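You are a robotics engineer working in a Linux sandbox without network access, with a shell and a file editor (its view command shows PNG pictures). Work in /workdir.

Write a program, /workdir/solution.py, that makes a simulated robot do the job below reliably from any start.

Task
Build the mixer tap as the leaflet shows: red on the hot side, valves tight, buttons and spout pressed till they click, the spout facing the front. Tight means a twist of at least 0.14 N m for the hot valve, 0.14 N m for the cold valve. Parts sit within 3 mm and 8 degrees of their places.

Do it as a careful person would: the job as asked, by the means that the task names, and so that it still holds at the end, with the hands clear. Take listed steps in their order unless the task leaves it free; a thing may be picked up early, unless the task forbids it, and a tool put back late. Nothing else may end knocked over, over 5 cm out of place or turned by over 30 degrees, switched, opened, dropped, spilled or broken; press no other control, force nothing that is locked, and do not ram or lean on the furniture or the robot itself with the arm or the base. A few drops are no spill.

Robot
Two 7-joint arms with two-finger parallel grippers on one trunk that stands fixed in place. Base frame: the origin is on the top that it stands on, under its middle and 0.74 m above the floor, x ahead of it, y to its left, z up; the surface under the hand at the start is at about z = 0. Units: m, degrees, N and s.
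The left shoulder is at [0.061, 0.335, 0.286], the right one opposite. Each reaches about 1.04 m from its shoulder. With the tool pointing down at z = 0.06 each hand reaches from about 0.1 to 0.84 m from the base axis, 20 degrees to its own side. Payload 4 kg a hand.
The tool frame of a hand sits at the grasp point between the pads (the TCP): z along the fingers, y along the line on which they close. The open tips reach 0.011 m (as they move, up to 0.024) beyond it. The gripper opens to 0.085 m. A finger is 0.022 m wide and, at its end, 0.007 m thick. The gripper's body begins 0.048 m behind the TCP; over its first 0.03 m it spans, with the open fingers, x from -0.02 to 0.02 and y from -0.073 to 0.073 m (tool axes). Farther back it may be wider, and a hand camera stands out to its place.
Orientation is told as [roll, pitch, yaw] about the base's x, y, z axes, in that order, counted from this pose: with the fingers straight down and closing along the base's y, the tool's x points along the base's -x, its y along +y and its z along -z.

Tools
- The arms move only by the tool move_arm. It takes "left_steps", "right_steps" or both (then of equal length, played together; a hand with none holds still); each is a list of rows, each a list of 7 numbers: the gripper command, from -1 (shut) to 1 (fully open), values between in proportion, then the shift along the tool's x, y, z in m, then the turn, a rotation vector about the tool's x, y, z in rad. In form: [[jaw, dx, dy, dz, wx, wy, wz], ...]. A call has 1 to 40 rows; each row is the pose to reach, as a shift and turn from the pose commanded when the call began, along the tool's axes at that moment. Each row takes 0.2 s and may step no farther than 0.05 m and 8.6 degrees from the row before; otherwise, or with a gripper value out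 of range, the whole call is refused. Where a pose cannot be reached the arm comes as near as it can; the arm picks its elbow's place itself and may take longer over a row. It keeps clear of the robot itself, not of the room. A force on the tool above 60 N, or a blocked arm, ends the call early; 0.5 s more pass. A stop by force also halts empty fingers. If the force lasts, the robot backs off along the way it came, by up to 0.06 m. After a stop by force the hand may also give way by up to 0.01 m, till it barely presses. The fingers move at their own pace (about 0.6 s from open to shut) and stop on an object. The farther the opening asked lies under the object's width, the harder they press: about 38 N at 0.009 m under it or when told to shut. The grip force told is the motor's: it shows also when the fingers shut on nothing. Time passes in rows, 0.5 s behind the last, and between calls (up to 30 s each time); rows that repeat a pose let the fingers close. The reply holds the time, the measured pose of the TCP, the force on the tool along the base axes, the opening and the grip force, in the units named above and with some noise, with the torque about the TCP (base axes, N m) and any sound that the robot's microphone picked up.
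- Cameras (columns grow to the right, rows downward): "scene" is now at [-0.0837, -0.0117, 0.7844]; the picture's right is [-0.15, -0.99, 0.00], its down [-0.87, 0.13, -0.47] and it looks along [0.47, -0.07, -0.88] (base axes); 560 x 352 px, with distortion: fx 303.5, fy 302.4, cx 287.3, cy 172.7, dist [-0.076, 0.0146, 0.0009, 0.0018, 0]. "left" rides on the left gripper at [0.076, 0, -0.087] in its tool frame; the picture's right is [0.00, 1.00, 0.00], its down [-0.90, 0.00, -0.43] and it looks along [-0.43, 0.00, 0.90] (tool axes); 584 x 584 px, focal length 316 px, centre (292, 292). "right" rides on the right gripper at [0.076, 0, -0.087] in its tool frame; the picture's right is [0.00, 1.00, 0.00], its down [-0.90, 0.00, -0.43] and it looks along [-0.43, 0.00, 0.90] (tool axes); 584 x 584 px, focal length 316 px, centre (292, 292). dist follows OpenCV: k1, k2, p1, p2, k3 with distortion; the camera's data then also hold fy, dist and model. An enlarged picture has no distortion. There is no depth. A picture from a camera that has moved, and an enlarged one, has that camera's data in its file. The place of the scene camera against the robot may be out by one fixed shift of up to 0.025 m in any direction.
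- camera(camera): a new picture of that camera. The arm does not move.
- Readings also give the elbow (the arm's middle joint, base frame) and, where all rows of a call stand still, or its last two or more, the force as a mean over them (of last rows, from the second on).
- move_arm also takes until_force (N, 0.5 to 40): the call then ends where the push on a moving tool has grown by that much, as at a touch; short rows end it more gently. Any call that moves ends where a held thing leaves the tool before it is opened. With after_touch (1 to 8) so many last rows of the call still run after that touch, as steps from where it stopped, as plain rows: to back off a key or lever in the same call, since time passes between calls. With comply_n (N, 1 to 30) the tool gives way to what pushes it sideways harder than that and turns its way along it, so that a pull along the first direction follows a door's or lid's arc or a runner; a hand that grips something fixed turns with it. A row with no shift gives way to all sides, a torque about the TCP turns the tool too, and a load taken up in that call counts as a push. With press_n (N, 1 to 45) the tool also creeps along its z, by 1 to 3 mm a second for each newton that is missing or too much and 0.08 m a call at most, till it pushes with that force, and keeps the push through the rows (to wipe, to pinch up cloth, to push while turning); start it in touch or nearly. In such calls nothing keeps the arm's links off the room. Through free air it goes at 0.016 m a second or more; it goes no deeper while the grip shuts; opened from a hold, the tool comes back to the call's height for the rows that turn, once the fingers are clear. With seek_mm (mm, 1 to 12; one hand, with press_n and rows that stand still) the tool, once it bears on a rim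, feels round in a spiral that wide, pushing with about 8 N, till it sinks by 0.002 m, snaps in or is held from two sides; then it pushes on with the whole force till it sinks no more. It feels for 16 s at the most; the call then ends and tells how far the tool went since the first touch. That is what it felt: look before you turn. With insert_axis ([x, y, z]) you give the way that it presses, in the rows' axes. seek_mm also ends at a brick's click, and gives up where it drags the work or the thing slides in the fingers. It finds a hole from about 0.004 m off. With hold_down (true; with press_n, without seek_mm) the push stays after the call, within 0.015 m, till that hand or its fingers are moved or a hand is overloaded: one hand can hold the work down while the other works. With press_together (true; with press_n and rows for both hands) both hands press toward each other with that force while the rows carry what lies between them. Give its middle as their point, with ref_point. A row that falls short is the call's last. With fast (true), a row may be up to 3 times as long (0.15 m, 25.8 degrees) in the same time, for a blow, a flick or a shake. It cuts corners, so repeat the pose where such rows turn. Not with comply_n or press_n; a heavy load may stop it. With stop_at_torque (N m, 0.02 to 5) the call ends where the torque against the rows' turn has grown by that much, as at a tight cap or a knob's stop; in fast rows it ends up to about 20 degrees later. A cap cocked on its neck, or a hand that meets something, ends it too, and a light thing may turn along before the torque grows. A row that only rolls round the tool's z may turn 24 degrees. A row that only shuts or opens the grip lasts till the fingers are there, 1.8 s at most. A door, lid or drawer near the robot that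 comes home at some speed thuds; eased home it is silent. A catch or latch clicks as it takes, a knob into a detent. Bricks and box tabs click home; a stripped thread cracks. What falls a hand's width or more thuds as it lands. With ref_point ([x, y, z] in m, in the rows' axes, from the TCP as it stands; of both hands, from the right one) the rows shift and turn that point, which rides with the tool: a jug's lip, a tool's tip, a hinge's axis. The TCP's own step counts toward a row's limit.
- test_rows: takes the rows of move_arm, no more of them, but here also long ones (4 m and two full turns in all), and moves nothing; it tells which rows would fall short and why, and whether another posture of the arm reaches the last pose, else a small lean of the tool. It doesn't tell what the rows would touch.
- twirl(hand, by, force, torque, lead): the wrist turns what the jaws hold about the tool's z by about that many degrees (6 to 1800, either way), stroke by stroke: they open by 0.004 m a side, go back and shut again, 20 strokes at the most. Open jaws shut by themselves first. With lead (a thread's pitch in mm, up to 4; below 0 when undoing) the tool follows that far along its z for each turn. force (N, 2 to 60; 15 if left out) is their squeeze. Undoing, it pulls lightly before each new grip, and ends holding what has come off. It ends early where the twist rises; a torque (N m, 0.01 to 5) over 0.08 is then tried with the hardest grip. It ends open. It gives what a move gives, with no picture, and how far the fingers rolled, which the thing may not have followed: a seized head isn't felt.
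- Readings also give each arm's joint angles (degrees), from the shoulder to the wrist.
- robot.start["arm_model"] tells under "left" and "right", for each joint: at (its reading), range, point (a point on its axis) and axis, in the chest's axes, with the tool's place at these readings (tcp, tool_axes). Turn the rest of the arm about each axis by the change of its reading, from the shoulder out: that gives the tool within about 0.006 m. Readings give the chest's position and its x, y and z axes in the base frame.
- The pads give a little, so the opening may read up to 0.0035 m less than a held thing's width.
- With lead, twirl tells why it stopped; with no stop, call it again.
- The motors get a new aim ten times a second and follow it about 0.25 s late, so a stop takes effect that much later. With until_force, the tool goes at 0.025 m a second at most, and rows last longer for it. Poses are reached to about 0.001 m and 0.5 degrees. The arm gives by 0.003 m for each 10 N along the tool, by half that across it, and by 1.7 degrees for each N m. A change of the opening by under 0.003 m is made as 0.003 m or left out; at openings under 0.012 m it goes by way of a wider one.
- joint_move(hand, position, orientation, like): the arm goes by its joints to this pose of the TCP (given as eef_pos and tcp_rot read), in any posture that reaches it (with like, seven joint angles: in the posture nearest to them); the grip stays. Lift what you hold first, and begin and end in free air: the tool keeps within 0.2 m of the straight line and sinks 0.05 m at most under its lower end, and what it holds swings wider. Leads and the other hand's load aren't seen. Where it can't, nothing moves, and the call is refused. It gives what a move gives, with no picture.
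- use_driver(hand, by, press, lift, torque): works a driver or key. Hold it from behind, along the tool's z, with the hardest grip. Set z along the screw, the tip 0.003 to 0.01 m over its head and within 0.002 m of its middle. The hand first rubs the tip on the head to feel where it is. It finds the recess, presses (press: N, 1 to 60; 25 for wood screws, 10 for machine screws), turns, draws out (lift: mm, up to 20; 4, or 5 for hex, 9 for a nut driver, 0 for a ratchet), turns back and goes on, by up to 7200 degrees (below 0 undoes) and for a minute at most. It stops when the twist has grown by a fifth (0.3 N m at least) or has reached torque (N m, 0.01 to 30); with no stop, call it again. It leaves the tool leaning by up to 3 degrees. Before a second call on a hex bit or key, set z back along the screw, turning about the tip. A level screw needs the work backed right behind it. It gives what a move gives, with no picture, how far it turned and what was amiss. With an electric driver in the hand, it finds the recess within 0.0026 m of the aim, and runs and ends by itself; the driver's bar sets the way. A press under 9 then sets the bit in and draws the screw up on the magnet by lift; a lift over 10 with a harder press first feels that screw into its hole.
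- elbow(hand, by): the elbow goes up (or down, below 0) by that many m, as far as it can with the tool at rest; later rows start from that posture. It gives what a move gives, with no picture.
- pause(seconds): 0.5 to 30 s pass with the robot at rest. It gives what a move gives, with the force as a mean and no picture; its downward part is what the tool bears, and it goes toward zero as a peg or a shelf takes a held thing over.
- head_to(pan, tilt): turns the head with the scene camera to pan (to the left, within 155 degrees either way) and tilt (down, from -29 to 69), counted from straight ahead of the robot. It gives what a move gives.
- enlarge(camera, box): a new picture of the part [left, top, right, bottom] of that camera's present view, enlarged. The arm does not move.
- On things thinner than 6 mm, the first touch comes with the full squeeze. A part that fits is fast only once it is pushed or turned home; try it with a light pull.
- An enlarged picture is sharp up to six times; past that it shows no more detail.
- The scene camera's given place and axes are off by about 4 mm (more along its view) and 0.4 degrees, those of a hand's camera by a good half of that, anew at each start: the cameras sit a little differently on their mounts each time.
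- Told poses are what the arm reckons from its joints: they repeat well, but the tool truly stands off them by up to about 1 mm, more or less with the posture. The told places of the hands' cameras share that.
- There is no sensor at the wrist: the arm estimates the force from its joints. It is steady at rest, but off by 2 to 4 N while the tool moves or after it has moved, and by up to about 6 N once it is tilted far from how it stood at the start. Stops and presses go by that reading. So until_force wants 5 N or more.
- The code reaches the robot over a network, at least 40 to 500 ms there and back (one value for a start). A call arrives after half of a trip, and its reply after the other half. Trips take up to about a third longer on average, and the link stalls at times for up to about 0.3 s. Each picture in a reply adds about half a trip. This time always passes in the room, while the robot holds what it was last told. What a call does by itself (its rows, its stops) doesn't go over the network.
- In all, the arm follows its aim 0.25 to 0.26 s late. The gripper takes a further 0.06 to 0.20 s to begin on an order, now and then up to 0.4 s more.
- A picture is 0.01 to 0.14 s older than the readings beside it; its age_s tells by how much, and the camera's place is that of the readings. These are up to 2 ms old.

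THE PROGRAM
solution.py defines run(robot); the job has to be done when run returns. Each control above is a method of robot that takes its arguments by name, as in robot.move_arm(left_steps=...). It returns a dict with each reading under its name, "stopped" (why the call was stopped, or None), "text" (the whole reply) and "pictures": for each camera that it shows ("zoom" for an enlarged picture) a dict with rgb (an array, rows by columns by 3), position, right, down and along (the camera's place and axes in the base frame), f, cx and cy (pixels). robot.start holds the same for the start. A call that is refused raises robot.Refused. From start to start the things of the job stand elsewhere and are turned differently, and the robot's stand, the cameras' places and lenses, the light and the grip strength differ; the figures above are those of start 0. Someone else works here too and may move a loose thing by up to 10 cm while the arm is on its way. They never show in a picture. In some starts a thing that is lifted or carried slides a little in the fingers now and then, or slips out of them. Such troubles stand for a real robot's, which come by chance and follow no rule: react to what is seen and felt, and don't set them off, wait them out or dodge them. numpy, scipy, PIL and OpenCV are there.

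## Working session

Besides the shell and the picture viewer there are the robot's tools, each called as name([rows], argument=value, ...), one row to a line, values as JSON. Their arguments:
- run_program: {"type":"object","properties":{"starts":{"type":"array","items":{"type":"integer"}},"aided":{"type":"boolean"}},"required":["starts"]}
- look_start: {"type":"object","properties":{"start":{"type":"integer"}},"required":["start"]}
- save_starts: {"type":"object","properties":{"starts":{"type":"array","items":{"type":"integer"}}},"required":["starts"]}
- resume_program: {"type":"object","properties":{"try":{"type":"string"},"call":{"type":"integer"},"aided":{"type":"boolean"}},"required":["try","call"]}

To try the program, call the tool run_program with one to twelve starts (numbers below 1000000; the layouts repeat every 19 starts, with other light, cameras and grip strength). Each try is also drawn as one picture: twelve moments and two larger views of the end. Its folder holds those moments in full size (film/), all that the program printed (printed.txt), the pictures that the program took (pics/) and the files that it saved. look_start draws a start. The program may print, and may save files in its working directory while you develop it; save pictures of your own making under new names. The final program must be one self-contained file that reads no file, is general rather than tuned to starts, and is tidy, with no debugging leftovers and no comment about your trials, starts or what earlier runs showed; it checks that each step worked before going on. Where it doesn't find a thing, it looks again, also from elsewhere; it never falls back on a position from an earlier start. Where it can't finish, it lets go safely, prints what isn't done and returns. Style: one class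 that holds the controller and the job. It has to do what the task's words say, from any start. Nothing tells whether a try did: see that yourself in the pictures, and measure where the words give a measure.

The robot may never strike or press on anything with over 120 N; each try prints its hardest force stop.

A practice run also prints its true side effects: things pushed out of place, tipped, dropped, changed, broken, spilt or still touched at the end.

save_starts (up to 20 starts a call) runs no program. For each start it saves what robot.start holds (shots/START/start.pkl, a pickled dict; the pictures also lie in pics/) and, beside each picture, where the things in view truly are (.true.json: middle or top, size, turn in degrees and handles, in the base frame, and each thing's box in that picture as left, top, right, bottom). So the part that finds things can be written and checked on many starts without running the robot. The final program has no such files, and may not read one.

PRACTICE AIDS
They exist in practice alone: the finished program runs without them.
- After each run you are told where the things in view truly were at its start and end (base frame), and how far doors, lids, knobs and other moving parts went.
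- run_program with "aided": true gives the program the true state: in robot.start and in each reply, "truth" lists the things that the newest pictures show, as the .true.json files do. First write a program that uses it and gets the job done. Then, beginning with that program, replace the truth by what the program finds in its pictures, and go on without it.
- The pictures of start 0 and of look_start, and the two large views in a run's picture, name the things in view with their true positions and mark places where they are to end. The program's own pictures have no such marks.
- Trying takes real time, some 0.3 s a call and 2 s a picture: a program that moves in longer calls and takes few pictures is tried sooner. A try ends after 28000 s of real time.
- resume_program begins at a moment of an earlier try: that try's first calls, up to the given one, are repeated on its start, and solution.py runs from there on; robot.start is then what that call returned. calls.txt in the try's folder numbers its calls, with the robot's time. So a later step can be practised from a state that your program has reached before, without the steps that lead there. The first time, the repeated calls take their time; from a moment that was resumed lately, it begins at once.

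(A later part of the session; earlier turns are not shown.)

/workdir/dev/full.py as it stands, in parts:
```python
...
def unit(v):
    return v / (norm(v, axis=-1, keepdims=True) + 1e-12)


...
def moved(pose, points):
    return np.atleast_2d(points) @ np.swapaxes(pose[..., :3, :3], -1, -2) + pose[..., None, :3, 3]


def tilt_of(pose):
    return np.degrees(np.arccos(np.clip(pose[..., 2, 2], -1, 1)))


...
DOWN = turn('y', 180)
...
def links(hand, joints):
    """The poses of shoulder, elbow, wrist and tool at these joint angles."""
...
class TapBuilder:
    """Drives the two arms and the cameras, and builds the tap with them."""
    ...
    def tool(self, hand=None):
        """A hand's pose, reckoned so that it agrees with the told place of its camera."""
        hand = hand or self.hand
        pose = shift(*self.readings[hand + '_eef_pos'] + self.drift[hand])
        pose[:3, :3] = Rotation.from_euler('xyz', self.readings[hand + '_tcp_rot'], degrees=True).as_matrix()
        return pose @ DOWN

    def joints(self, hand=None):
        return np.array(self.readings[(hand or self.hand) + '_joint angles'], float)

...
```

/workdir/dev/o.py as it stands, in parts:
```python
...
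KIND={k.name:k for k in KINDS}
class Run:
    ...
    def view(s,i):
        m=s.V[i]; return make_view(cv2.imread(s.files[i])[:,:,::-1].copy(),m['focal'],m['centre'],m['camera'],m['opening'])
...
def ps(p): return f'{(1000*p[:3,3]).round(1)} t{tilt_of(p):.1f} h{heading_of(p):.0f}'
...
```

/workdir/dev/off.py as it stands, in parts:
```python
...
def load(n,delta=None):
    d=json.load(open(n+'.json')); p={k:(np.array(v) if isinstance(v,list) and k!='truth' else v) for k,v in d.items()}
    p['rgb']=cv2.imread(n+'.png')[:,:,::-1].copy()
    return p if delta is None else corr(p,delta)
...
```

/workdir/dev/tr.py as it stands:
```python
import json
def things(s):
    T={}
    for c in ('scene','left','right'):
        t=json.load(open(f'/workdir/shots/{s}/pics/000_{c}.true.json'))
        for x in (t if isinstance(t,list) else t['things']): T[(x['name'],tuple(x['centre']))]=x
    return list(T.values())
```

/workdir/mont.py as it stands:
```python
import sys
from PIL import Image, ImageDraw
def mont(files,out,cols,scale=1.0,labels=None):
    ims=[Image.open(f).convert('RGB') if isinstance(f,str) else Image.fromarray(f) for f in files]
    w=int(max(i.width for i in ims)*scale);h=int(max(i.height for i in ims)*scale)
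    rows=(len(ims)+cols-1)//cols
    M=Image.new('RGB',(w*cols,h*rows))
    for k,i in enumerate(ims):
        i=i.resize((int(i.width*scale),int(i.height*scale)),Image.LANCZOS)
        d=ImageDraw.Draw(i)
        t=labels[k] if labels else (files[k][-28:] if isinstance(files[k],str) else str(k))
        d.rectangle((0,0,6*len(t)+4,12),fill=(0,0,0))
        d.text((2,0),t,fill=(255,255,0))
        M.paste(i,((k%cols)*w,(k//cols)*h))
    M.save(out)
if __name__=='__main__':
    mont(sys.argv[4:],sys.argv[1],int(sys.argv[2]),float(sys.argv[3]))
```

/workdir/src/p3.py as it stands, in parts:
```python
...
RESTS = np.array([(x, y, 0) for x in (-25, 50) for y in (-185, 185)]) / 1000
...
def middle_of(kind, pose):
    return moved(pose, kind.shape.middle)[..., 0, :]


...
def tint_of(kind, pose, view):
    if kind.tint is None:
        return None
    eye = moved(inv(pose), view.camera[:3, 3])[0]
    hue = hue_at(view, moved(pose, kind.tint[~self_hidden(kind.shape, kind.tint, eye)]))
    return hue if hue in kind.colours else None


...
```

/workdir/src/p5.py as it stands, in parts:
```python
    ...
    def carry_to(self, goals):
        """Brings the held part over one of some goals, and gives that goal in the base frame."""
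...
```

```bash
cd /workdir && cat src/p2.py; cat dev/log.py dev/o.py dev/mk.sh dev/ed.py
```

```text
# ------------------------------------------------------------------------------------- sight

VOXEL = 0.0005
FINE = (2, 1.2, 0.7, 0.35)  # mm: the search widths of a close fit


def make_view(rgb, focal, centre, camera, opening=None):
    """A picture without distortion. The opening is that of the fingers in a hand's picture.

    Where the picture has a fourth channel and that is 0, its edges are ignored.
    """
    return Record(rgb=rgb, focal=focal, centre=np.array(centre), camera=camera, opening=opening, fields={})


def pixels(view, seen):
    """The pixels of points that are given in the camera's frame."""
    return view.centre + view.focal * seen[..., :2] / np.maximum(seen[..., 2:], 1e-3)


def project(view, points):
    return pixels(view, (points - view.camera[:3, 3]) @ view.camera[:3, :3])


def at_height(view, pixel, z):
    """The points at height z that these pixels show."""
    ray = (pixel - view.centre) / view.focal @ view.camera[:3, :2].T + view.camera[:3, 2]
    return view.camera[:3, 3] + ray * (z - view.camera[2, 3]) / np.minimum(ray[..., 2:], -1e-3)


def magnification(view, point):
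    """Pixels per metre at a point."""
    return view.focal / ((point - view.camera[:3, 3]) @ view.camera[:3, 2])


def sample(image, pixel):
    count = pixel.size // 2
    grid = np.zeros((count // 1024 * 1024 + 1024, 2), np.float32)
    grid[:count] = pixel.reshape(-1, 2) - 0.5
    values = cv2.remap(image, grid.reshape(-1, 1024, 2), None, cv2.INTER_LINEAR)
    return values.reshape(len(grid), -1)[:count].reshape(*pixel.shape[:-1], -1)


def cropped(view, point, radius, cell):
    """The part of a view round a point, with pixels no finer than cell."""
    scale, size = magnification(view, point), np.array(view.rgb.shape[1::-1])
    middle, shrink = project(view, point), min(1, 1 / (cell * scale))
    low = np.clip(middle - 1.25 * radius * scale, 0, size - 40).astype(int)
    high = np.clip(middle + 1.25 * radius * scale, low + 40, size).astype(int)
    rgb = cv2.resize(view.rgb[low[1]:high[1], low[0]:high[0]], None, fx=shrink, fy=shrink,
                     interpolation=cv2.INTER_AREA)
    return make_view(rgb, view.focal * shrink, (view.centre - low) * shrink, view.camera, view.opening)


def blank_out(view, cylinders):
    """Has the edges ignored where these cylinders show in a view."""
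    if view.rgb.shape[2] == 3:
        view.rgb = np.dstack([view.rgb, np.ones_like(view.rgb[..., 0])])
    mask = view.rgb[..., 3].copy()
    for a, b, radius in zip(cylinders[:, :3], cylinders[:, 3:6], cylinders[:, 6] + 0.003):
        rim = radius * CIRCLE[:, :2] @ np.linalg.svd([b - a])[2][1:]
        ends = np.r_[a + rim - 0.002 * unit(b - a), b + rim + 0.002 * unit(b - a)]
        if (magnification(view, ends) > 0).all():
            cv2.fillConvexPoly(mask, cv2.convexHull(project(view, ends).astype(np.int32)), 0)
    view.rgb[..., 3], view.fields = mask, {}


def stitched(tiles):
    """One view out of several enlarged ones that were taken from the same place."""
    focal, size = tiles[0].focal, np.array(tiles[0].rgb.shape[1::-1])
    low = np.min([-t.centre / t.focal for t in tiles], 0) * focal
    high = np.max([(size - t.centre) / t.focal for t in tiles], 0) * focal
    width, height = (int(n) for n in high - low)
    total = np.zeros((height, width, 4), np.float32)
    for tile in tiles:
        feather = np.outer(*(np.bartlett(n + 2)[1:-1] ** 2 for n in tile.rgb.shape[:2]))[..., None]
        scale = focal / tile.focal
        warp = np.c_[scale * np.eye(2), (0.5 - tile.centre) * scale - low - 0.5]
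        total += cv2.warpAffine(np.dstack([tile.rgb * feather, feather]).astype(np.float32), warp, (width, height))
    rgb = (total[..., :3] / np.maximum(total[..., 3:], 1e-20)).round().astype(np.uint8)
    return make_view(rgb, focal, -low, tiles[0].camera, tiles[0].opening)


def gradients(view):
    """The gradients of a view as vectors of twice their angle, and their energy."""
    image = cv2.GaussianBlur(16 * np.sqrt(view.rgb[..., :3].astype(np.float32) + 4), (0, 0), 0.8)
    gx, gy = cv2.Scharr(image, -1, 1, 0) / 32, cv2.Scharr(image, -1, 0, 1) / 32
    xx, yy, xy = (np.einsum('ijk,ijk->ij', a, b) for a, b in ((gx, gx), (gy, gy), (gx, gy)))
    return np.dstack([xx - yy, 2 * xy]) * view.rgb[..., 3:].min(2, initial=1, keepdims=True), xx + yy


def edge_field(view, blur=0.0):
    """The edges of a view as vectors of twice their angle, about 1 long whatever their contrast."""
    if 'sharp' not in view.fields:
        vectors, energy = gradients(view)
        level = cv2.GaussianBlur(energy, (0, 0), 2.0) + 0.3 * energy + 3 * np.median(energy[::3, ::3]) + 1
        view.fields['sharp'] = vectors / level[..., None]
    octave = round(2 * np.log2(max(blur, 0.5)))
    if octave <= -2:
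        return view.fields['sharp']
    if octave not in view.fields:
        gain = np.float32(np.sqrt(1 + 2.0 ** octave))
        view.fields[octave] = cv2.GaussianBlur(view.fields['sharp'], (0, 0), 2 ** (octave / 2)) * gain
    return view.fields[octave]


def doubled(normals):
    return np.stack([normals[:, 0] ** 2 - normals[:, 1] ** 2, 2 * normals[:, 0] * normals[:, 1]], 1)


def pattern_of(line):
    """What an outline expects of the edge field, less a share of what mere straight lines would give."""
    expected = doubled(line.normal)
    expected -= line.discount * line.weight @ expected / (line.weight.sum() + 1e-9)
    return expected * line.weight[:, None] / max(line.weight.sum(), 0.6 * line.total, 1e-9)


def make_shape(pieces, loops=(), gap=0.002, discount=1):
    """The edges of a thing made of turned pieces, and of closed loops of straight edges.

    A piece is a profile and its pose. The profile's corners run anticlockwise; each is radius and
    height in mm, then optionally the weight of its rim and that of the outline of the next side.
    discount is the share in pattern_of.
    """
    rims, sides, hull, profiles = [], [], [], []
    for corners, pose in pieces:
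        table = np.array([(corner + (1, 1))[:4] for corner in corners], float)
        profile = table[:, :2] / 1000
        runs = np.roll(profile, -1, 0) - profile
        normals = unit(runs[:, ::-1] * [1, -1])
        origin, (x, y, z) = pose[:3, 3], pose[:3, :3].T
        profiles.append((profile, origin, z))
        for i, (radius, height) in enumerate(profile):
            angles = np.linspace(0, 2 * np.pi, max(12, int(2 * np.pi * radius / gap)), endpoint=False)[:, None]
            out = np.cos(angles) * x + np.sin(angles) * y
            hull.append(origin + radius * out + height * z)
            if radius > 0 and table[i, 2] > 0:
                bisector = unit(normals[i] + normals[i - 1])
                rims.append(np.c_[hull[-1], np.cross(z, out), bisector[0] * out + bisector[1] * z,
                                  np.full(len(out), table[i, 2])])
            count = int(norm(runs[i]) / gap + 0.4)
            if normals[i, 0] > 0.1 and table[i, 3] > 0:
                sides += [np.r_[profile[i] + runs[i] * (k + 0.5) / count, normals[i], table[i, 3], origin, x, y, z]
                          for k in range(count)]
    for loop in loops:
        loop = np.array(loop) / 1000
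        for a, b in zip(loop, np.roll(loop, -1, 0)):
            rims.append([np.r_[p, unit(b - a), 0, 0, 1, 1] for p in np.linspace(a, b, int(norm(b - a) / gap / 2))])
    hull = np.concatenate(hull)
    low = hull.min(0) - 0.002
    solid = np.zeros(((hull.max(0) + 0.002 - low) / VOXEL).astype(int) + 1, bool)
    for profile, origin, axis in profiles:
        fill_turned(solid, low, profile, origin, axis)
    return Record(rims=np.concatenate(rims), sides=np.reshape(sides, (-1, 17)), low=low, solid=solid, discount=discount,
                  hull=hull[::max(1, len(hull) // 150)], middle=(hull.min(0) + hull.max(0)) / 2, sketches={})


def fill_turned(solid, low, profile, origin, axis):
    """Marks the voxels that lie inside one turned piece."""
    (radius, top), bottom = profile.max(0), profile[:, 1].min() - 0.001
    section = np.zeros((int((top - bottom) * 1e4) + 20, int(radius * 1e4) + 20), np.uint8)
    cv2.fillPoly(section, [np.round((profile - [0, bottom]) * 1e4).astype(np.int32)], 1)
    ends, pad = origin + np.outer([bottom, top], axis), radius * np.sqrt(1.0001 - axis ** 2)
    first = np.maximum((ends.min(0) - pad - low) / VOXEL, 0).astype(int)
    last = np.minimum((ends.max(0) + pad - low) / VOXEL + 1, solid.shape).astype(int)
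    grid = np.ix_(*[(low[k] + (np.arange(first[k], last[k]) + 0.5) * VOXEL - origin[k]).astype(np.float32)
                    for k in range(3)])
    z = sum(g * np.float32(a) for g, a in zip(grid, axis))
    r = np.sqrt(np.maximum(sum(g * g for g in grid) - z * z, 0))
    solid[tuple(map(slice, first, last))] |= section[
        np.clip(((z - np.float32(bottom)) * 1e4).astype(np.int16), 0, len(section) - 1),
        np.minimum((r * 1e4).astype(np.int16), section.shape[1] - 1)] > 0


def self_hidden(shape, points, eye):
    steps = np.arange(0.0005, 0.06, 0.0012)[:, None]
    cells = (((points - shape.low)[:, None] + unit(eye - points)[:, None] * steps) / VOXEL).astype(np.int32)
    return shape.solid.ravel()[np.ravel_multi_index(np.moveaxis(cells, -1, 0), shape.solid.shape, 'clip')].any(1)


def edges_from(shape, eye):
    """The rims and outlines that an eye sees: rows of point, tangent, outward normal and weight."""
    r, height, out, up, weight = shape.sides[:, :5].T[..., None]
    origin, x, y, z = np.split(shape.sides[:, 5:], 4, 1)
    ex, ey, ez = (((eye - origin) * axis).sum(1, keepdims=True) for axis in (x, y, z))
    cosine = (out * r - up * (ez - height)) / (out * np.hypot(ex, ey) + 1e-9)
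    edges = [shape.rims]
    for side in (1, -1):
        angle = np.arctan2(ey, ex) + side * np.arccos(np.clip(cosine, -1, 1))
        e = np.cos(angle) * x + np.sin(angle) * y
        rows = np.c_[origin + r * e + height * z, out * z - up * e, out * e + up * z, weight]
        edges.append(rows[abs(cosine[:, 0]) < 0.97])
    edges = np.concatenate(edges)
    return edges[~self_hidden(shape, edges[:, :3] + 0.0006 * edges[:, 6:9], eye)]


def sketch_from(shape, eye):
    """A thinned-out edges_from that is kept for all eyes in about that direction."""
    key = (*np.round(6 * unit(eye - shape.middle)), norm(eye) < 0.45)
    if key not in shape.sketches:
        edges = edges_from(shape, shape.middle + unit(np.array(key[:3])) * (0.2 if key[3] else 0.8))
        shape.sketches[key] = edges[::len(edges) // 130 + 1].astype(np.float32)
    return shape.sketches[key]


def outline(shape, view, seen_pose, edges_of=edges_from):
    """Where the edges of a shape, posed in the camera's frame, fall in a view."""
    rotation, position = seen_pose[:3, :3], seen_pose[:3, 3]
    edges = edges_of(shape, -position @ rotation)
    seen = edges[:, :3] @ rotation.T + position
    pixel, scale = pixels(view, seen), view.focal / seen[:, 2]
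    tangent = 1e4 * (pixels(view, seen + 1e-4 * edges[:, 3:6] @ rotation.T) - pixel)
    length = np.hypot(*tangent.T) + 1e-9
    weight = edges[:, 9] * np.minimum(length / scale, 1)
    keep = (pixel > 3).all(1) & (pixel < np.array(view.rgb.shape[1::-1]) - 3).all(1) & (weight > 0.05)
    if view.opening is not None:
        keep &= ~behind_fingers(seen, view.opening)
    return Record(points=edges[keep, :3], pixel=pixel[keep], weight=weight[keep], scale=scale[keep],
                  normal=(tangent[:, ::-1] * [1, -1] / length[:, None])[keep], total=weight.sum(),
                  discount=shape.discount)


def support(shape, view, seen_pose):
    """How well a view bears out the edges of a posed shape: 0 by chance, near 1 at best."""
    line = outline(shape, view, seen_pose)
    if len(line.pixel) < 12:
        return 0.0
    found = sample(edge_field(view, 0.0002 * line.scale.mean()), line.pixel)
    return float((found / np.maximum(norm(found, axis=1), 1)[:, None] * pattern_of(line)).sum())


def align(shape, views, seen_pose, spread, widths):
    """The numbers x with which seen_pose(x, view) lays the shape's edges best on those of the views.

    spread tells how far each number may lie from 0; widths (mm) narrow the search round by round.
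    """
    spread = np.asarray(spread, float)
    x, steps = np.zeros(len(spread)), np.linspace(-3, 3, 31)
    for width in np.array(widths) / 1000:
        slopes, profiles, weights = [], [], []
        for view in views:
            line = outline(shape, view, seen_pose(x, view))
            if len(line.pixel) < 8:
                continue
            nudged = pixels(view, moved(np.array([seen_pose(x + d, view) for d in 1e-5 * np.eye(len(x))]), line.points))
            slopes.append((((nudged - line.pixel) * line.normal).sum(2) * 1e5 / line.scale / width).T)
            across = line.pixel[:, None] + (line.normal * line.scale[:, None] * width)[:, None] * steps[:, None]
            found = sample(edge_field(view, 0.15 * width * line.scale.mean()), across)
            profiles.append(np.maximum((found * doubled(line.normal)[:, None]).sum(2), 0) ** 2)
            weights.append(line.weight)
        if not slopes:
            break
        slopes, profiles, weights = map(np.concatenate, (slopes, profiles, weights))
        change = np.zeros(len(x))
        for sigma in (1.2, 1, 0.8, 0.7, 0.6, 0.5, 0.45, 0.4, 0.4, 0.4):
            votes = profiles * np.exp(-0.5 * ((steps - (slopes @ change)[:, None]) / sigma) ** 2)
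            mass = votes.sum(1)
            pull = slopes.T * (0.1 * weights * mass / (mass + 0.3) / sigma ** 2)
            change = np.linalg.solve(pull @ slopes + np.diag(spread ** -2),
                                     pull @ (votes @ steps / (mass + 1e-9)) - x / spread ** 2)
        x = x + change
    return x


def fit(shape, views, pose, spread, widths=FINE, about=None):
    """Refines a pose. Gives the new one and its support in each view.

    spread is that of its shift, and of its turn (rad) about its middle or the given point. The shape may look
    a little larger or smaller than drawn, so its size tells its distance only roughly.
    """
    pivot = shift(*moved(pose, shape.middle if about is None else about)[0])
    local = inv(pivot) @ pose
    seen_pivot = {id(view): inv(view.camera) @ pivot for view in views}

    def seen_pose(x, view):
        return seen_pivot[id(view)] @ as_pose(x) @ np.diag([1 + x[6]] * 3 + [1]) @ local

    x = align(shape, views, seen_pose, [*spread, 0.008], widths)
    return pivot @ as_pose(x) @ local, [support(shape, view, seen_pose(x, view)) for view in views]


def slide_over(shape, view, poses, reach, level=True):
    """Slides each pose over a view by up to reach, level or else across the view. Gives its best place and score."""
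    middles = moved(poses, shape.middle)[:, 0]
    span = 2 * int(reach * magnification(view, middles[0]) / 2 + 1)
    field = np.pad(edge_field(view, 1.4), ((span, span), (span, span), (0, 0))).view(np.complex64)[..., 0]
    windows = np.lib.stride_tricks.sliding_window_view(field, (2 * span + 1,) * 2)[..., ::2, ::2]
    slides, scores = np.zeros((len(poses), 2)), np.zeros(len(poses))
    for i, seen_pose in enumerate(inv(view.camera) @ poses):
        line = outline(shape, view, seen_pose, sketch_from)
        columns, rows = line.pixel.astype(int).T
        match = np.einsum('i,ijk', (pattern_of(line) @ [1, -1j]).astype(np.complex64), windows[rows, columns]).real
        scores[i], slides[i] = match.max(), np.unravel_index(match.argmax(), match.shape)[::-1]
    poses, slides = poses.copy(), 2 * slides - span
    poses[:, :3, 3] += (at_height(view, project(view, middles) + slides, middles[:, 2:]) - middles if level
                        else slides @ view.camera[:3, :2].T / magnification(view, middles)[:, None])
    return poses, scores


def busy_spots(view, size, z=0.025):
    """Places at height z where bold edges of many directions crowd within size, and how densely."""
    if 'bold' not in view.fields:
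        vectors, energy = gradients(view)
        bold = np.dstack([vectors, norm(vectors, axis=2)]) / (energy[..., None] + 100)
        view.fields['bold'] = cv2.resize(bold, None, fx=0.25, fy=0.25, interpolation=cv2.INTER_AREA)
    scale = magnification(view, at_height(view, np.array(view.rgb.shape[1::-1]) / 2, z))
    smooth = cv2.GaussianBlur(view.fields['bold'], (0, 0), 0.4 * size * scale / 4)
    crowd = smooth[..., 2] - norm(smooth[..., :2], axis=2)
    peaks = crowd == ndimage.maximum_filter(crowd, int(size * scale / 4) + 3)
    return at_height(view, 4 * np.argwhere(peaks)[:, ::-1] + 2, z), crowd[peaks] / crowd.max()


def hue_at(view, points):
    """'red' or 'blue' if many of these points look so, else None."""
    if len(points) < 3:
        return None
    red, green, blue = np.log(sample(view.rgb, project(view, points))[:, :3] + 8.0).T
    shares = {'red': np.mean(red - green > np.maximum(0.3, 0.15 + 0.5 * (green - blue))),
              'blue': np.mean(2 * blue - red - green > 0.5)}
    return max(shares, key=shares.get) if max(shares.values()) > 0.25 else None


def is_wood(rgb):
    """Tells the warm table top from the board, the paper and the walls."""
    warmth = np.log(rgb[..., 0] + 8.0) - np.log(rgb[..., 2] + 8.0)
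    return warmth > np.percentile(warmth, 90) - 0.35



# ======== development logging ========
import pickle, time, json, traceback
np.set_printoptions(precision=1, suppress=True, linewidth=200)
LOG = {'views': [], 'events': [], 'truth': {}}
def _mm(p): return (1000 * np.asarray(p)).round(1)
def _pose(p): return f'{_mm(p[:3,3])} t{tilt_of(p):.1f} h{heading_of(p):.0f}'
_fit, _best_fit = fit, best_fit
LAST = {}
def best_fit(kind, views, guesses, rise, tip, *a, **k):
    pose, seen = _best_fit(kind, views, guesses, rise, tip, *a, **k)
    if rise > 0.001:
        print(f'      look#{len(LOG["views"])-1}x{len(views)} {kind.name} seen {seen:.2f} {_pose(pose)}', DEV.err(kind, pose)); LOG['views'][-1]['found'] = (kind.name, pose, seen)
    return pose, seen
_captive_fit = captive_fit
def captive_fit(shape, kind, view, *a):
    pose, seen = _captive_fit(shape, kind, view, *a)
    print(f'      look#{len(LOG["views"])-1}c {kind.name} seen {seen:.2f} {_pose(pose)}', DEV.err(kind, pose)); LOG['views'][-1]['found'] = (kind.name, pose, seen)
    return pose, seen
def fit(shape, views, pose, spread, *a):
    r = _fit(shape, views, pose, spread, *a); LAST.setdefault('fits', []).append(r[1][0] if len(r[1]) == 1 else r[1]); return r
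class Dev(TapBuilder):
    ncall = 0
    def say(self, *a): print(f'[{self.readings["clock"]:6.1f} c{self.ncall} cpu{time.process_time():.0f}]', *a)
    def err(self, kind, pose):
        T = [t for t in self.readings.get('truth', []) if kind.name in t['name'].split()[-1]]
        if not T: return ''
        m = middle_of(kind, pose); t = min(T, key=lambda t: norm(m - t['centre']))
        return f'| err {_mm(m - t["centre"])} true tilt {t["tilt"]} yaw {t["yaw"]}'
    def call(self, control, **arguments):
        self.ncall += 1
        if self.ncall > CAP: raise SystemError('call cap')
        try: r = super().call(control, **arguments)
        except self.robot.Refused as e:
            self.ncall -= 1; self.say('REFUSED', control, e); raise
        for line in r['text'].splitlines():
            if line.startswith('heard') or line.startswith('fingers rolled'): self.say('   ', line[:100])
        if r['stopped'] and 'until_force' not in arguments: self.say('    stopped', control, r['stopped'][:90])
        return r
    def enlarged(self, camera, box):
        v = super().enlarged(camera, box)
        LOG['views'].append(dict(name=camera, focal=v.focal, centre=v.centre, camera=v.camera, opening=v.opening, call=self.ncall, bench=self.bench,
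                                 tool=self.tool(), truth=self.readings.get('truth'), mount=self.mounts[camera],
                                 held=self.held and (self.held.part.kind.name, self.held.in_hand), who=traceback.extract_stack()[-3].name))
        return v
    def calibrate(self, hand):
        super().calibrate(hand); self.say('calibrated', hand, _pose(self.bench), 'mount', _mm(as_step(self.mounts[hand])), 'drift', _mm(self.drift[hand]), 'hot', self.hot_side)
    def find_bench(self):
        LAST.clear(); r = super().find_bench(); self.say('bench', _pose(r[1]), 'leaflet', round(self.leaflet, 3), 'seen', np.round(LAST['fits'][-1], 2).tolist()); return r
    def search(self, view, *bars):
        n = len(self.parts); LOG['events'].append(('search', len(LOG['views']), self.bench, self.leaflet, [(p.kind.name, p.pose) for p in self.parts]))
        super().search(view, *bars); self.say('search')
        for p in self.parts[n:]:
            e = self.err(p.kind, p.pose)
            if not QUIET: print('     ', p.kind.name, p.tint, _pose(p.pose), e)
    def locate(self, part, *a):
        LOG['events'].append(('locate', len(LOG['views']), part.kind.name, part.pose, bool(part.step)))
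        super().locate(part, *a)
    def grasp(self, part, pose, grip):
        super().grasp(part, pose, grip); self.say('grasped', part.kind.name, self.hand, 'lean', grip.lean, 'cost', grip.cost, 'opening', self.opening(), 'tool', _pose(self.tool() @ DOWN))
    def check_hold(self):
        LAST.clear(); b = self.held.in_hand; n = len(LOG['views']); LOG['events'].append(('hold', n, self.held.part.kind.name, b, self.held.as_taken)); r = super().check_hold(); k = self.held.part.kind
        d = inv(b) @ self.held.in_hand
        for m in LOG['views'][n:]: m['found'] = (k.name, self.tool() @ self.held.in_hand, 0)
        print(f'      hold#{len(LOG["views"])-1} moved {1000*r:.1f} seen {np.round(LAST["fits"],2).tolist()} d {_mm(middle_of(k,self.held.in_hand)-middle_of(k,b))} tilt {tilt_of(d):.1f} spin {heading_of(d):.1f}', self.err(k, self.tool() @ self.held.in_hand)); return r
    def check_place(self, step):
        LAST.clear(); g = super().check_place(step); print(f'      place#{len(LOG["views"])-1}', np.round(LAST.get('fits', []), 2).tolist(), _mm(g[:2, 3]))
        LOG['views'][-1]['place'] = (step.kind.name, self.bench @ step.axis); return g
    def gap_over(self, goal):
        g = super().gap_over(goal)
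        if LAST.get('gap') != g: print(f'      gap {1000*g:.1f}', _mm((self.tool() @ self.held.in_hand - goal)[:2, 3]), self.readings[self.hand + '_ft_force'])
        LAST['gap'] = g; return g
    def feel(self, goal, force=TOUCH):
        r = super().feel(goal, force)
        print('        feel', 'TOUCH' if r else '', _mm((self.tool() - goal)[:3, 3]), round(apart(self.tool(), goal)[1], 1))
        return r
    def play(self, steps, *w, **o):
        a = self.tool(); r = super().play(steps, *w, **o)
        if 'press_n' in o or 'stop_at_torque' in o: self.say('    ', {k: v for k, v in o.items() if k != 'insert_axis'}, 'went', _mm((self.tool() - a)[:3, 3]), round(apart(a, self.tool())[1], 1), self.readings[self.hand + '_moment'])
        return r
    def install(self, step):
        self.say('==', step.title); self.dump('step'); super().install(step)
        o = inv(self.bench @ step.place) @ shift(z=step.kind.travel) @ step.part.pose; self.say('   done', step.title, _pose(o))
    def set_down(self, goals):
        self.say('set_down'); super().set_down(goals)
    def recover(self, *a, **k):
        self.dump('state'); super().recover(*a, **k)
    def work_through(self, steps):
        self.steps = steps; return super().work_through(steps)
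    def dump(self, name):
        class P(pickle.Pickler):
            def persistent_id(s, o):
                if isinstance(o, Record) and hasattr(o, 'rests'): return o.name
                if isinstance(o, Record) and hasattr(o, 'rgb'): return 'view'
                if o is STANDING_SPOUT: return 'STANDING_SPOUT'
                if o is CAPPED_HANDLE: return 'CAPPED_HANDLE'
        d = {k: v for k, v in self.__dict__.items() if k not in ('robot', 'lenses', 'get_bearings')}; d['readings'] = {k: v for k, v in self.readings.items() if k != 'pictures'}
        with open(f'{name}{self.ncall}.pkl', 'wb') as h: P(h).dump(d)
        if name == 'state': self.say('dump', traceback.format_exc().count('File'), ' < '.join(l.split(' in ')[-1] for l in traceback.format_exc().splitlines()[::-1] if 'File' in l))
    def job(self):
        if not RESUME: return self.build()
        KIND = {k.name: k for k in KINDS}
        class U(pickle.Unpickler):
            def persistent_load(s, p): return KIND.get(p) or globals().get(p)
        d = U(open('/workdir/runs/%s/step%d.pkl' % RESUME, 'rb')).load(); d['readings'].update(self.readings); self.__dict__.update(d)
        self.lenses = pickle.load(open('/workdir/runs/%s/lenses.pkl' % RESUME[0], 'rb'))
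        for p in self.parts: p.views = {}; p.failures = 0
        for st, new in zip(self.steps, make_steps(self.hot_side)): st.place, st.goals = new.place, new.goals; st.captive = getattr(st, 'captive', new.captive)
        self.resumed()
    def resumed(self):
        global make_steps
        self.get_bearings = lambda: None; steps = self.steps; make_steps = lambda side: steps; self.build()
RESUME = None
CAP = 950
QUIET = True
class Tee:
    def __init__(self, out): self.out, self.lines, self.line = out, [], ''
    def flush(self): pass
    def write(self, text):
        self.lines.append(text); self.line += text
        if self.line.endswith('\n'):
            if self.line[0] not in '[ ' or self.line.endswith('] end\n'): self.out.write(self.line)
            self.line = ''
def run(robot):
    global DEV
    import sys; sys.stdout = Tee(sys.stdout)
    if RESUME: robot.start.setdefault('pictures', {})
    DEV = Dev(robot)
    try: DEV.job()
    except SystemError as e: print(e)
    finally:
        pickle.dump(DEV.lenses, open('lenses.pkl', 'wb')); DEV.say('end'); open('log.txt', 'w').write(''.join(sys.stdout.lines)); sys.stdout = sys.stdout.out; pickle.dump(LOG, open('log.pkl', 'wb'))
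# offline helpers
import sys, pickle, glob, json, time, os
sys.path.insert(0,'/workdir'); sys.path.insert(0,'/workdir/dev')
exec(''.join(open(f'/workdir/src/p{i}.py').read() for i in (1,2,3,4,5)))
from mont import mont
from tr import things as true_things
np.set_printoptions(precision=2, suppress=True, linewidth=200)
KIND={k.name:k for k in KINDS}
class Run:
    def __init__(s,d):
        s.d=d if d.startswith('/') else '/workdir/runs/'+d; s.log=pickle.load(open(s.d+'/log.pkl','rb')); s.files=sorted(glob.glob(s.d+'/pics/*_zoom.png'),key=lambda n:int(n.split('/')[-1].split('_')[0]))[-len(s.log['views']):]
        s.start=int(s.d.split('start')[-1]); s.V=s.log['views']; assert len(s.files)==len(s.V),(len(s.files),len(s.V))
    def view(s,i):
        m=s.V[i]; return make_view(cv2.imread(s.files[i])[:,:,::-1].copy(),m['focal'],m['centre'],m['camera'],m['opening'])
    def searches(s): return [e for e in s.log['events'] if e[0]=='search']
    def mosaic(s,k=0):
        e=s.searches()[k]; i=e[1]; j=i
        while s.V[j-1]['name']=='scene' and s.V[j-1]['who']!='overview' and s.V[j-1]['focal']>500: j-=1
        return stitched([s.view(n) for n in range(j,i)]) if j<i else s.view(i-1)
    def builder(s,k=0):
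        class R: start=pickle.load(open(f'/workdir/shots/{s.start%19}/start.pkl','rb'))
        b=TapBuilder(R); e=s.searches()[k]; b.bench,b.leaflet=e[2],e[3]
        b.parts=[Record(kind=KIND[n],pose=p,step=1,tint=None) for n,p in e[4]]; return b
def draw(view,shape,pose,img=None,col=(0,255,0),s=1):
    img=(cv2.resize(view.rgb[...,:3],None,fx=s,fy=s,interpolation=cv2.INTER_CUBIC) if s!=1 else view.rgb[...,:3].copy()) if img is None else img
    L=outline(shape,view,inv(view.camera)@pose)
    for (u,v),w in zip(L.pixel*s,L.weight): cv2.circle(img,(int(u*16-8),int(v*16-8)),12,col,-1,cv2.LINE_AA,4)
    return img
def save(img,n): cv2.imwrite('/workdir/v/'+n+'.png',img[:,:,::-1])
def ps(p): return f'{(1000*p[:3,3]).round(1)} t{tilt_of(p):.1f} h{heading_of(p):.0f}'
def oldview(n,opening=None):
    d=json.load(open(n+'.json')); c=np.eye(4); c[:3]=np.c_[d['right'],d['down'],d['along'],d['position']]
    return make_view(cv2.imread(n+'.png')[:,:,::-1].copy(),d['f'],(d['cx'],d['cy']),c,opening)

def state(run,call):
    class U(pickle.Unpickler):
        def persistent_load(s,p): return KIND.get(p) or globals().get(p)
    class R: start=pickle.load(open(f'/workdir/shots/{int(run.split("start")[-1])%19}/start.pkl','rb'))
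    b=TapBuilder(R); b.__dict__.update(U(open(f'/workdir/runs/{run}/state{call}.pkl','rb')).load()); return b
#!/bin/bash
# mk.sh [tail]: builds solution.py, with an optional development tail
cd /workdir; cat src/p1.py src/p2.py src/p3.py src/p4.py src/p5.py > dev/full.py
if [ -n "$1" ]; then cat dev/full.py "$@" > solution.py; else cp dev/full.py solution.py; fi
python3 -m py_compile solution.py
class F:
    def __init__(s,p): s.p='/workdir/'+p; s.s=open(s.p).read()
    def sub(s,a,b):
        assert a in s.s,a
        s.s=s.s.replace(a,b); return s
    def cut(s,a,b,new):
        i=s.s.index(a); j=s.s.index(b,i) if b else len(s.s); s.s=s.s[:i]+new+s.s[j:]; return s
    def save(s): open(s.p,'w').write(s.s)
```

```bash
cd /workdir && grep -H -B2 -A2 REFUSED runs/0{17,18,19,20}_start*/log.txt 2>/dev/null | cut -c1-260 | head -80; ls runs | tail -15; nproc; free -g | head -2
```

```text
runs/018_start12/log.txt-        feel  [-0.1 -0.1 -0.1] 0.1
runs/018_start12/log.txt-      hold#519 moved 2.1 seen [[0.51, 0.61], [0.27, 0.32], [0.42, 0.34], [0.42, 0.34], [0.16, 0.29]] d [-1.2  0.2 -1.1] tilt 0.6 spin 0.5 | err [-0.7  0.9  2.2] true tilt 87 yaw -69.0
runs/018_start12/log.txt:[3896.3 c1399 cpu1842] REFUSED joint_move it found no way there; nothing moved
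runs/018_start12/log.txt-[3898.8 c1400 cpu1842]     stopped move_arm stopped in row 8 (left hand): the arm was blocked (upper arm on something outside); the co
runs/018_start12/log.txt-spout: the arm did not get there (stopped in row 8 (left hand): the arm was blocked (upper arm on something outside); the commanded pose is now the measured one)
--
runs/018_start16/log.txt-        feel  [ 0.6 -0.1  0. ] 0.1
runs/018_start16/log.txt-      hold#49 moved 0.6 seen [0.71, 0.57, 0.71, 0.71, 0.71] d [-0.2 -0.3  0.2] tilt 0.4 spin -0.0 | err [ 1.5 -0.6 -0.1] true tilt 90 yaw -96.0
runs/018_start16/log.txt:[ 479.5 c177 cpu26] REFUSED joint_move it found no way there; nothing moved
runs/018_start16/log.txt-      hold#50 moved 1.2 seen [0.74, 0.73, 0.74, 0.59, 0.74] d [-1.1 -0.1 -0.1] tilt 0.3 spin 0.0 | err [ 1.1  0.3 -0.5] true tilt 1 yaw 125.0
runs/018_start16/log.txt-      place#51 [0.0] [0. 0.]
--
runs/020_start18/log.txt-        feel  [ 0.4 -0.7 -0.5] 0.0
runs/020_start18/log.txt-      hold#72 moved 1.9 seen [0.78, 0.7, 0.79, 0.78, 0.69] d [-0.4 -0.7 -0.8] tilt 1.5 spin 0.0 | err [ 0.7 -1.   0.4] true tilt 94 yaw -47.0
runs/020_start18/log.txt:[ 286.8 c165 cpu64] REFUSED joint_move it found no way there; nothing moved
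runs/020_start18/log.txt-[ 290.0 c166 cpu64]     stopped move_arm stopped in row 10 (right hand): the arm was blocked (upper arm on something outside); the 
runs/020_start18/log.txt-cold valve: the arm did not get there (stopped in row 10 (right hand): the arm was blocked (upper arm on something outside); the commanded pose is now the measured one)
--
runs/020_start5/log.txt-        feel  [-0.1 -0.2 -0.3] 0.1
runs/020_start5/log.txt-      hold#53 moved 0.9 seen [0.71, 0.57, 0.71, 0.61, 0.59] d [ 0.6  0.  -0.4] tilt 0.6 spin 0.0 | err [0.1 1.9 0.6] true tilt 94 yaw 10.0
runs/020_start5/log.txt:[ 212.5 c137 cpu39] REFUSED joint_move it found no way there; nothing moved
runs/020_start5/log.txt:[ 216.0 c138 cpu39] REFUSED joint_move it found no way there; nothing moved
runs/020_start5/log.txt-cold valve: the arm did not get there (None)
runs/020_start5/log.txt-[ 218.9 c139 cpu39] dump 14 slide < follow < travel < carry_to < insert < insert < install < install < attempt < _answer < call < call < call < follow
runs/020_start5/log.txt-        feel  [-0.1  0.  -0.4] 0.1
runs/020_start5/log.txt-[ 219.6 c140 cpu39] == cold valve
runs/020_start5/log.txt:[ 219.6 c140 cpu39] REFUSED joint_move it found no way there; nothing moved
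runs/020_start5/log.txt:[ 222.7 c141 cpu39] REFUSED joint_move it found no way there; nothing moved
runs/020_start5/log.txt-      hold#54 moved 2.0 seen [0.65, 0.56, 0.51, 0.57, 0.56] d [-0.4 -0.3  0.4] tilt 2.5 spin -0.0 | err [-0.2  0.9 -0.7] true tilt 2 yaw 9.0
runs/020_start5/log.txt-      place#55 [0.7] [-0.2  0.1]
018_start16
018_start2
019_start16
020_start10
020_start13
020_start14
020_start15
020_start17
020_start18
020_start2
020_start3
020_start4
020_start5
020_start6
020_start7
2
               total        used        free      shared  buff/cache   available
Mem:               3           0           3           0           0           3
```

```bash
cd /workdir && sed -n 160,170p runs/020_start18/calls.txt | cut -c1-400; sed -n 134,146p runs/020_start5/calls.txt | cut -c1-400; ls runs/020_start5 | head -50
```

```text
160 280.0 s move_arm
161 281.3 s move_arm
162 283.6 s move_arm
163 285.3 s move_arm
164 286.8 s move_arm
165 287.0 s enlarge
166 290.0 s move_arm
167 292.5 s move_arm
168 293.8 s move_arm
169 294.9 s move_arm
170 296.4 s joint_move
134 207.7 s move_arm
135 209.4 s move_arm
136 209.5 s enlarge
137 212.5 s joint_move
138 216.0 s move_arm
139 218.9 s move_arm
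140 219.6 s move_arm
141 222.7 s move_arm
142 228.9 s move_arm
143 228.9 s enlarge
144 229.2 s enlarge
145 230.4 s move_arm
146 235.5 s move_arm
calls.txt
film
film.png
lenses.pkl
log.pkl
log.txt
pics
printed.txt
solution.py
state105.pkl
state139.pkl
state216.pkl
state268.pkl
state343.pkl
state365.pkl
state368.pkl
state391.pkl
state416.pkl
state477.pkl
state487.pkl
state504.pkl
state507.pkl
state532.pkl
state593.pkl
state603.pkl
state622.pkl
state625.pkl
step107.pkl
step140.pkl
step173.pkl
step206.pkl
step218.pkl
step256.pkl
step270.pkl
step306.pkl
step329.pkl
step33.pkl
step345.pkl
step365.pkl
step368.pkl
step391.pkl
step416.pkl
step477.pkl
step487.pkl
step504.pkl
step507.pkl
step532.pkl
step593.pkl
step603.pkl
step622.pkl
```

```bash
cd /workdir && export OPENBLAS_NUM_THREADS=1 && cat > dev/rf.py <<'E'
exec(open('/workdir/dev/o.py').read())
import os
def stepstate(run,call):
    class U(pickle.Unpickler):
        def persistent_load(s,p): return KIND.get(p) or globals().get(p)
    class R: start=pickle.load(open(f'/workdir/shots/{int(run.split("start")[-1])%19}/start.pkl','rb'))
    b=TapBuilder(R); b.__dict__.update(U(open(f'/workdir/runs/{run}/step{call}.pkl','rb')).load()); return b
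for run,call,f in (('020_start5',140,stepstate),('020_start5',139,state),('020_start18',166,state)):
    b=f(run,call); print(run,call,b.hand,b.joints(),ps(b.tool()@DOWN),b.held and b.held.part.kind.name, 'elbow',b.readings[b.hand+'_elbow'], 'bench',b.bench[:3,3])
    other='left' if b.hand=='right' else 'right'; print('  other',b.joints(other))
    def follow(route,tool):
        for a,c in zip(route,route[1:]):
            P=links(b.hand,np.linspace(a,c,30)); T=P[3][:,:3,3]
            d=unit(T[-1]-T[0]); dev=norm(np.cross(T-T[0],d),axis=1).max()
            print('   leg',c.round(0),'tool',T[-1],'dev %.3f sink %.3f'%(dev,min(T[0,2],T[-1,2])-T[:,2].min()),'elbow',P[1][-1,:3,3],'wrist',P[2][-1,:3,3])
        raise SystemError
    b.follow=follow
    st=[s for s in b.steps if not s.done][0]
    try: b.carry_to(st.goals)
    except SystemError: pass
E
python3 dev/rf.py
```

```text
020_start5 140 right [ 106.5   49.5   65.4   97.8  175.4  -65.2 -108. ] [353.  -41.6 188.4] t40.3 h-62 valve elbow [-0.0231, -0.0171, 0.5549] bench [ 0.31  0.04 -0.  ]
  other [ 97.1 -21.9  77.7  97.   21.4  87.8  69. ]
   leg [72. 39.  0. 94. 32. 82. 33.] tool [ 0.32 -0.05  0.18] dev 0.342 sink 0.059 elbow [ 0.14 -0.08  0.61] wrist [0.21 0.14 0.4 ]
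020_start5 139 right [ 106.5   49.6   65.4   97.8  175.4  -65.2 -108.1] [353.1 -41.6 187.8] t40.4 h-62 valve elbow [-0.0241, -0.0168, 0.5542] bench [ 0.31  0.04 -0.  ]
  other [ 97.  -21.8  77.7  97.   21.4  87.8  69. ]
   leg [72. 39.  0. 94. 32. 82. 33.] tool [ 0.32 -0.05  0.18] dev 0.342 sink 0.060 elbow [ 0.14 -0.08  0.61] wrist [0.21 0.14 0.4 ]
020_start18 166 right [-34.9  56.6 -63.5 123.   43.8  15.5 135.1] [ 428.3 -101.    94.3] t38.9 h5 valve elbow [0.3401, -0.5369, 0.522] bench [ 0.27 -0.01  0.  ]
  other [ 2.7  0.8  8.7 95.9 -0.2 83.3 96. ]
   leg [-35.  27. -64. 123.  44.  16. 135.] tool [ 0.5  -0.14  0.2 ] dev 0.009 sink 0.000 elbow [ 0.21 -0.44  0.66] wrist [ 0.37 -0.26  0.46]
   leg [  7.  26.  18. 120. 123. -96.   5.] tool [ 0.3  -0.1   0.31] dev 0.101 sink 0.000 elbow [ 0.24 -0.31  0.66] wrist [ 0.42 -0.37  0.41]
   leg [  7.  56.  18. 120. 123. -96.   5.] tool [ 0.28 -0.11  0.17] dev 0.009 sink 0.000 elbow [ 0.41 -0.29  0.52] wrist [ 0.43 -0.37  0.22]
```

```bash
cd /workdir && export OPENBLAS_NUM_THREADS=1 && cat > dev/vt.py <<'E'
exec(open('/workdir/dev/o.py').read())
for d in sorted(glob.glob('/workdir/runs/020_start*')):
    r=Run(d); out=[]
    for i,m in enumerate(r.V):
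        f=m.get('found')
        if f and f[0]=='valve' and m['who']=='locate':
            k=KIND['valve']; on=norm((moved(m['bench'],RESTS)-middle_of(k,f[1]))[:,:2],axis=1).min()<0.008
            if on: out.append((i,round(f[2],2),tint_of(k,f[1],r.view(i)),round(1000*f[1][2,3],1),round(float(tilt_of(f[1])))))
    print(d[-12:],out)
E
python3 dev/vt.py
```

```text
/020_start10 [(47, 0.75, 'blue', np.float64(14.5), 0), (53, 0.78, 'red', np.float64(14.5), 0)]
/020_start13 [(33, 0.79, 'blue', np.float64(14.5), 0), (39, 0.83, 'red', np.float64(14.5), 0)]
/020_start14 [(33, 0.77, 'blue', np.float64(14.5), 0), (39, 0.8, 'red', np.float64(14.5), 0)]
/020_start15 [(33, 0.76, 'blue', np.float64(14.5), 0), (39, 0.82, 'red', np.float64(14.5), 0)]
/020_start17 []
/020_start18 [(37, 0.77, 'blue', np.float64(14.5), 0), (146, 0.51, None, np.float64(-0.3), 0), (147, 0.59, None, np.float64(-13.2), 0), (148, 0.86, None, np.float64(-16.8), 13)]
s/020_start2 [(36, 0.76, 'blue', np.float64(14.5), 0), (37, 0.74, 'blue', np.float64(14.5), 0), (43, 0.84, 'red', np.float64(16.8), 2), (44, 0.78, 'red', np.float64(14.5), 0), (45, 0.78, 'red', np.float64(14.5), 0)]
s/020_start3 [(36, 0.78, 'blue', np.float64(14.5), 0), (42, 0.81, 'red', np.float64(14.5), 0)]
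s/020_start4 [(40, 0.78, 'blue', np.float64(14.5), 0), (46, 0.77, 'red', np.float64(14.5), 0)]
s/020_start5 [(36, 0.78, 'blue', np.float64(14.5), 0), (60, 0.79, 'red', np.float64(14.5), 0)]
s/020_start6 []
s/020_start7 [(36, 0.78, 'blue', np.float64(14.5), 0), (42, 0.81, 'red', np.float64(14.5), 0), (76, 0.23, None, np.float64(21.0), 0), (92, 0.56, None, np.float64(-3.0), 0), (93, 0.74, None, np.float64(-14.3), 0), (108, 0.55, None, np.float64(-2.4), 0), (109, 0.63, None, np.float64(-15.3), 0), (124, 0.47, None, np.float64(16.9), 6), (126, 0.76, None, np.float64(-13.2), 0), (127, 0.74, None, np.float64(-15.3), 0), (142, 0.44, None, np.float64(19.4), 7), (164, 0.43, None, np.float64(1.0), 20), (165, 0.59, None, np.float64(-6.6), 39), (179, 0.24, None, np.float64(14.5), 0), (181, 0.48, None, np.float64(14.5), 0), (182, 0.16, None, np.float64(14.5), 0)]
```

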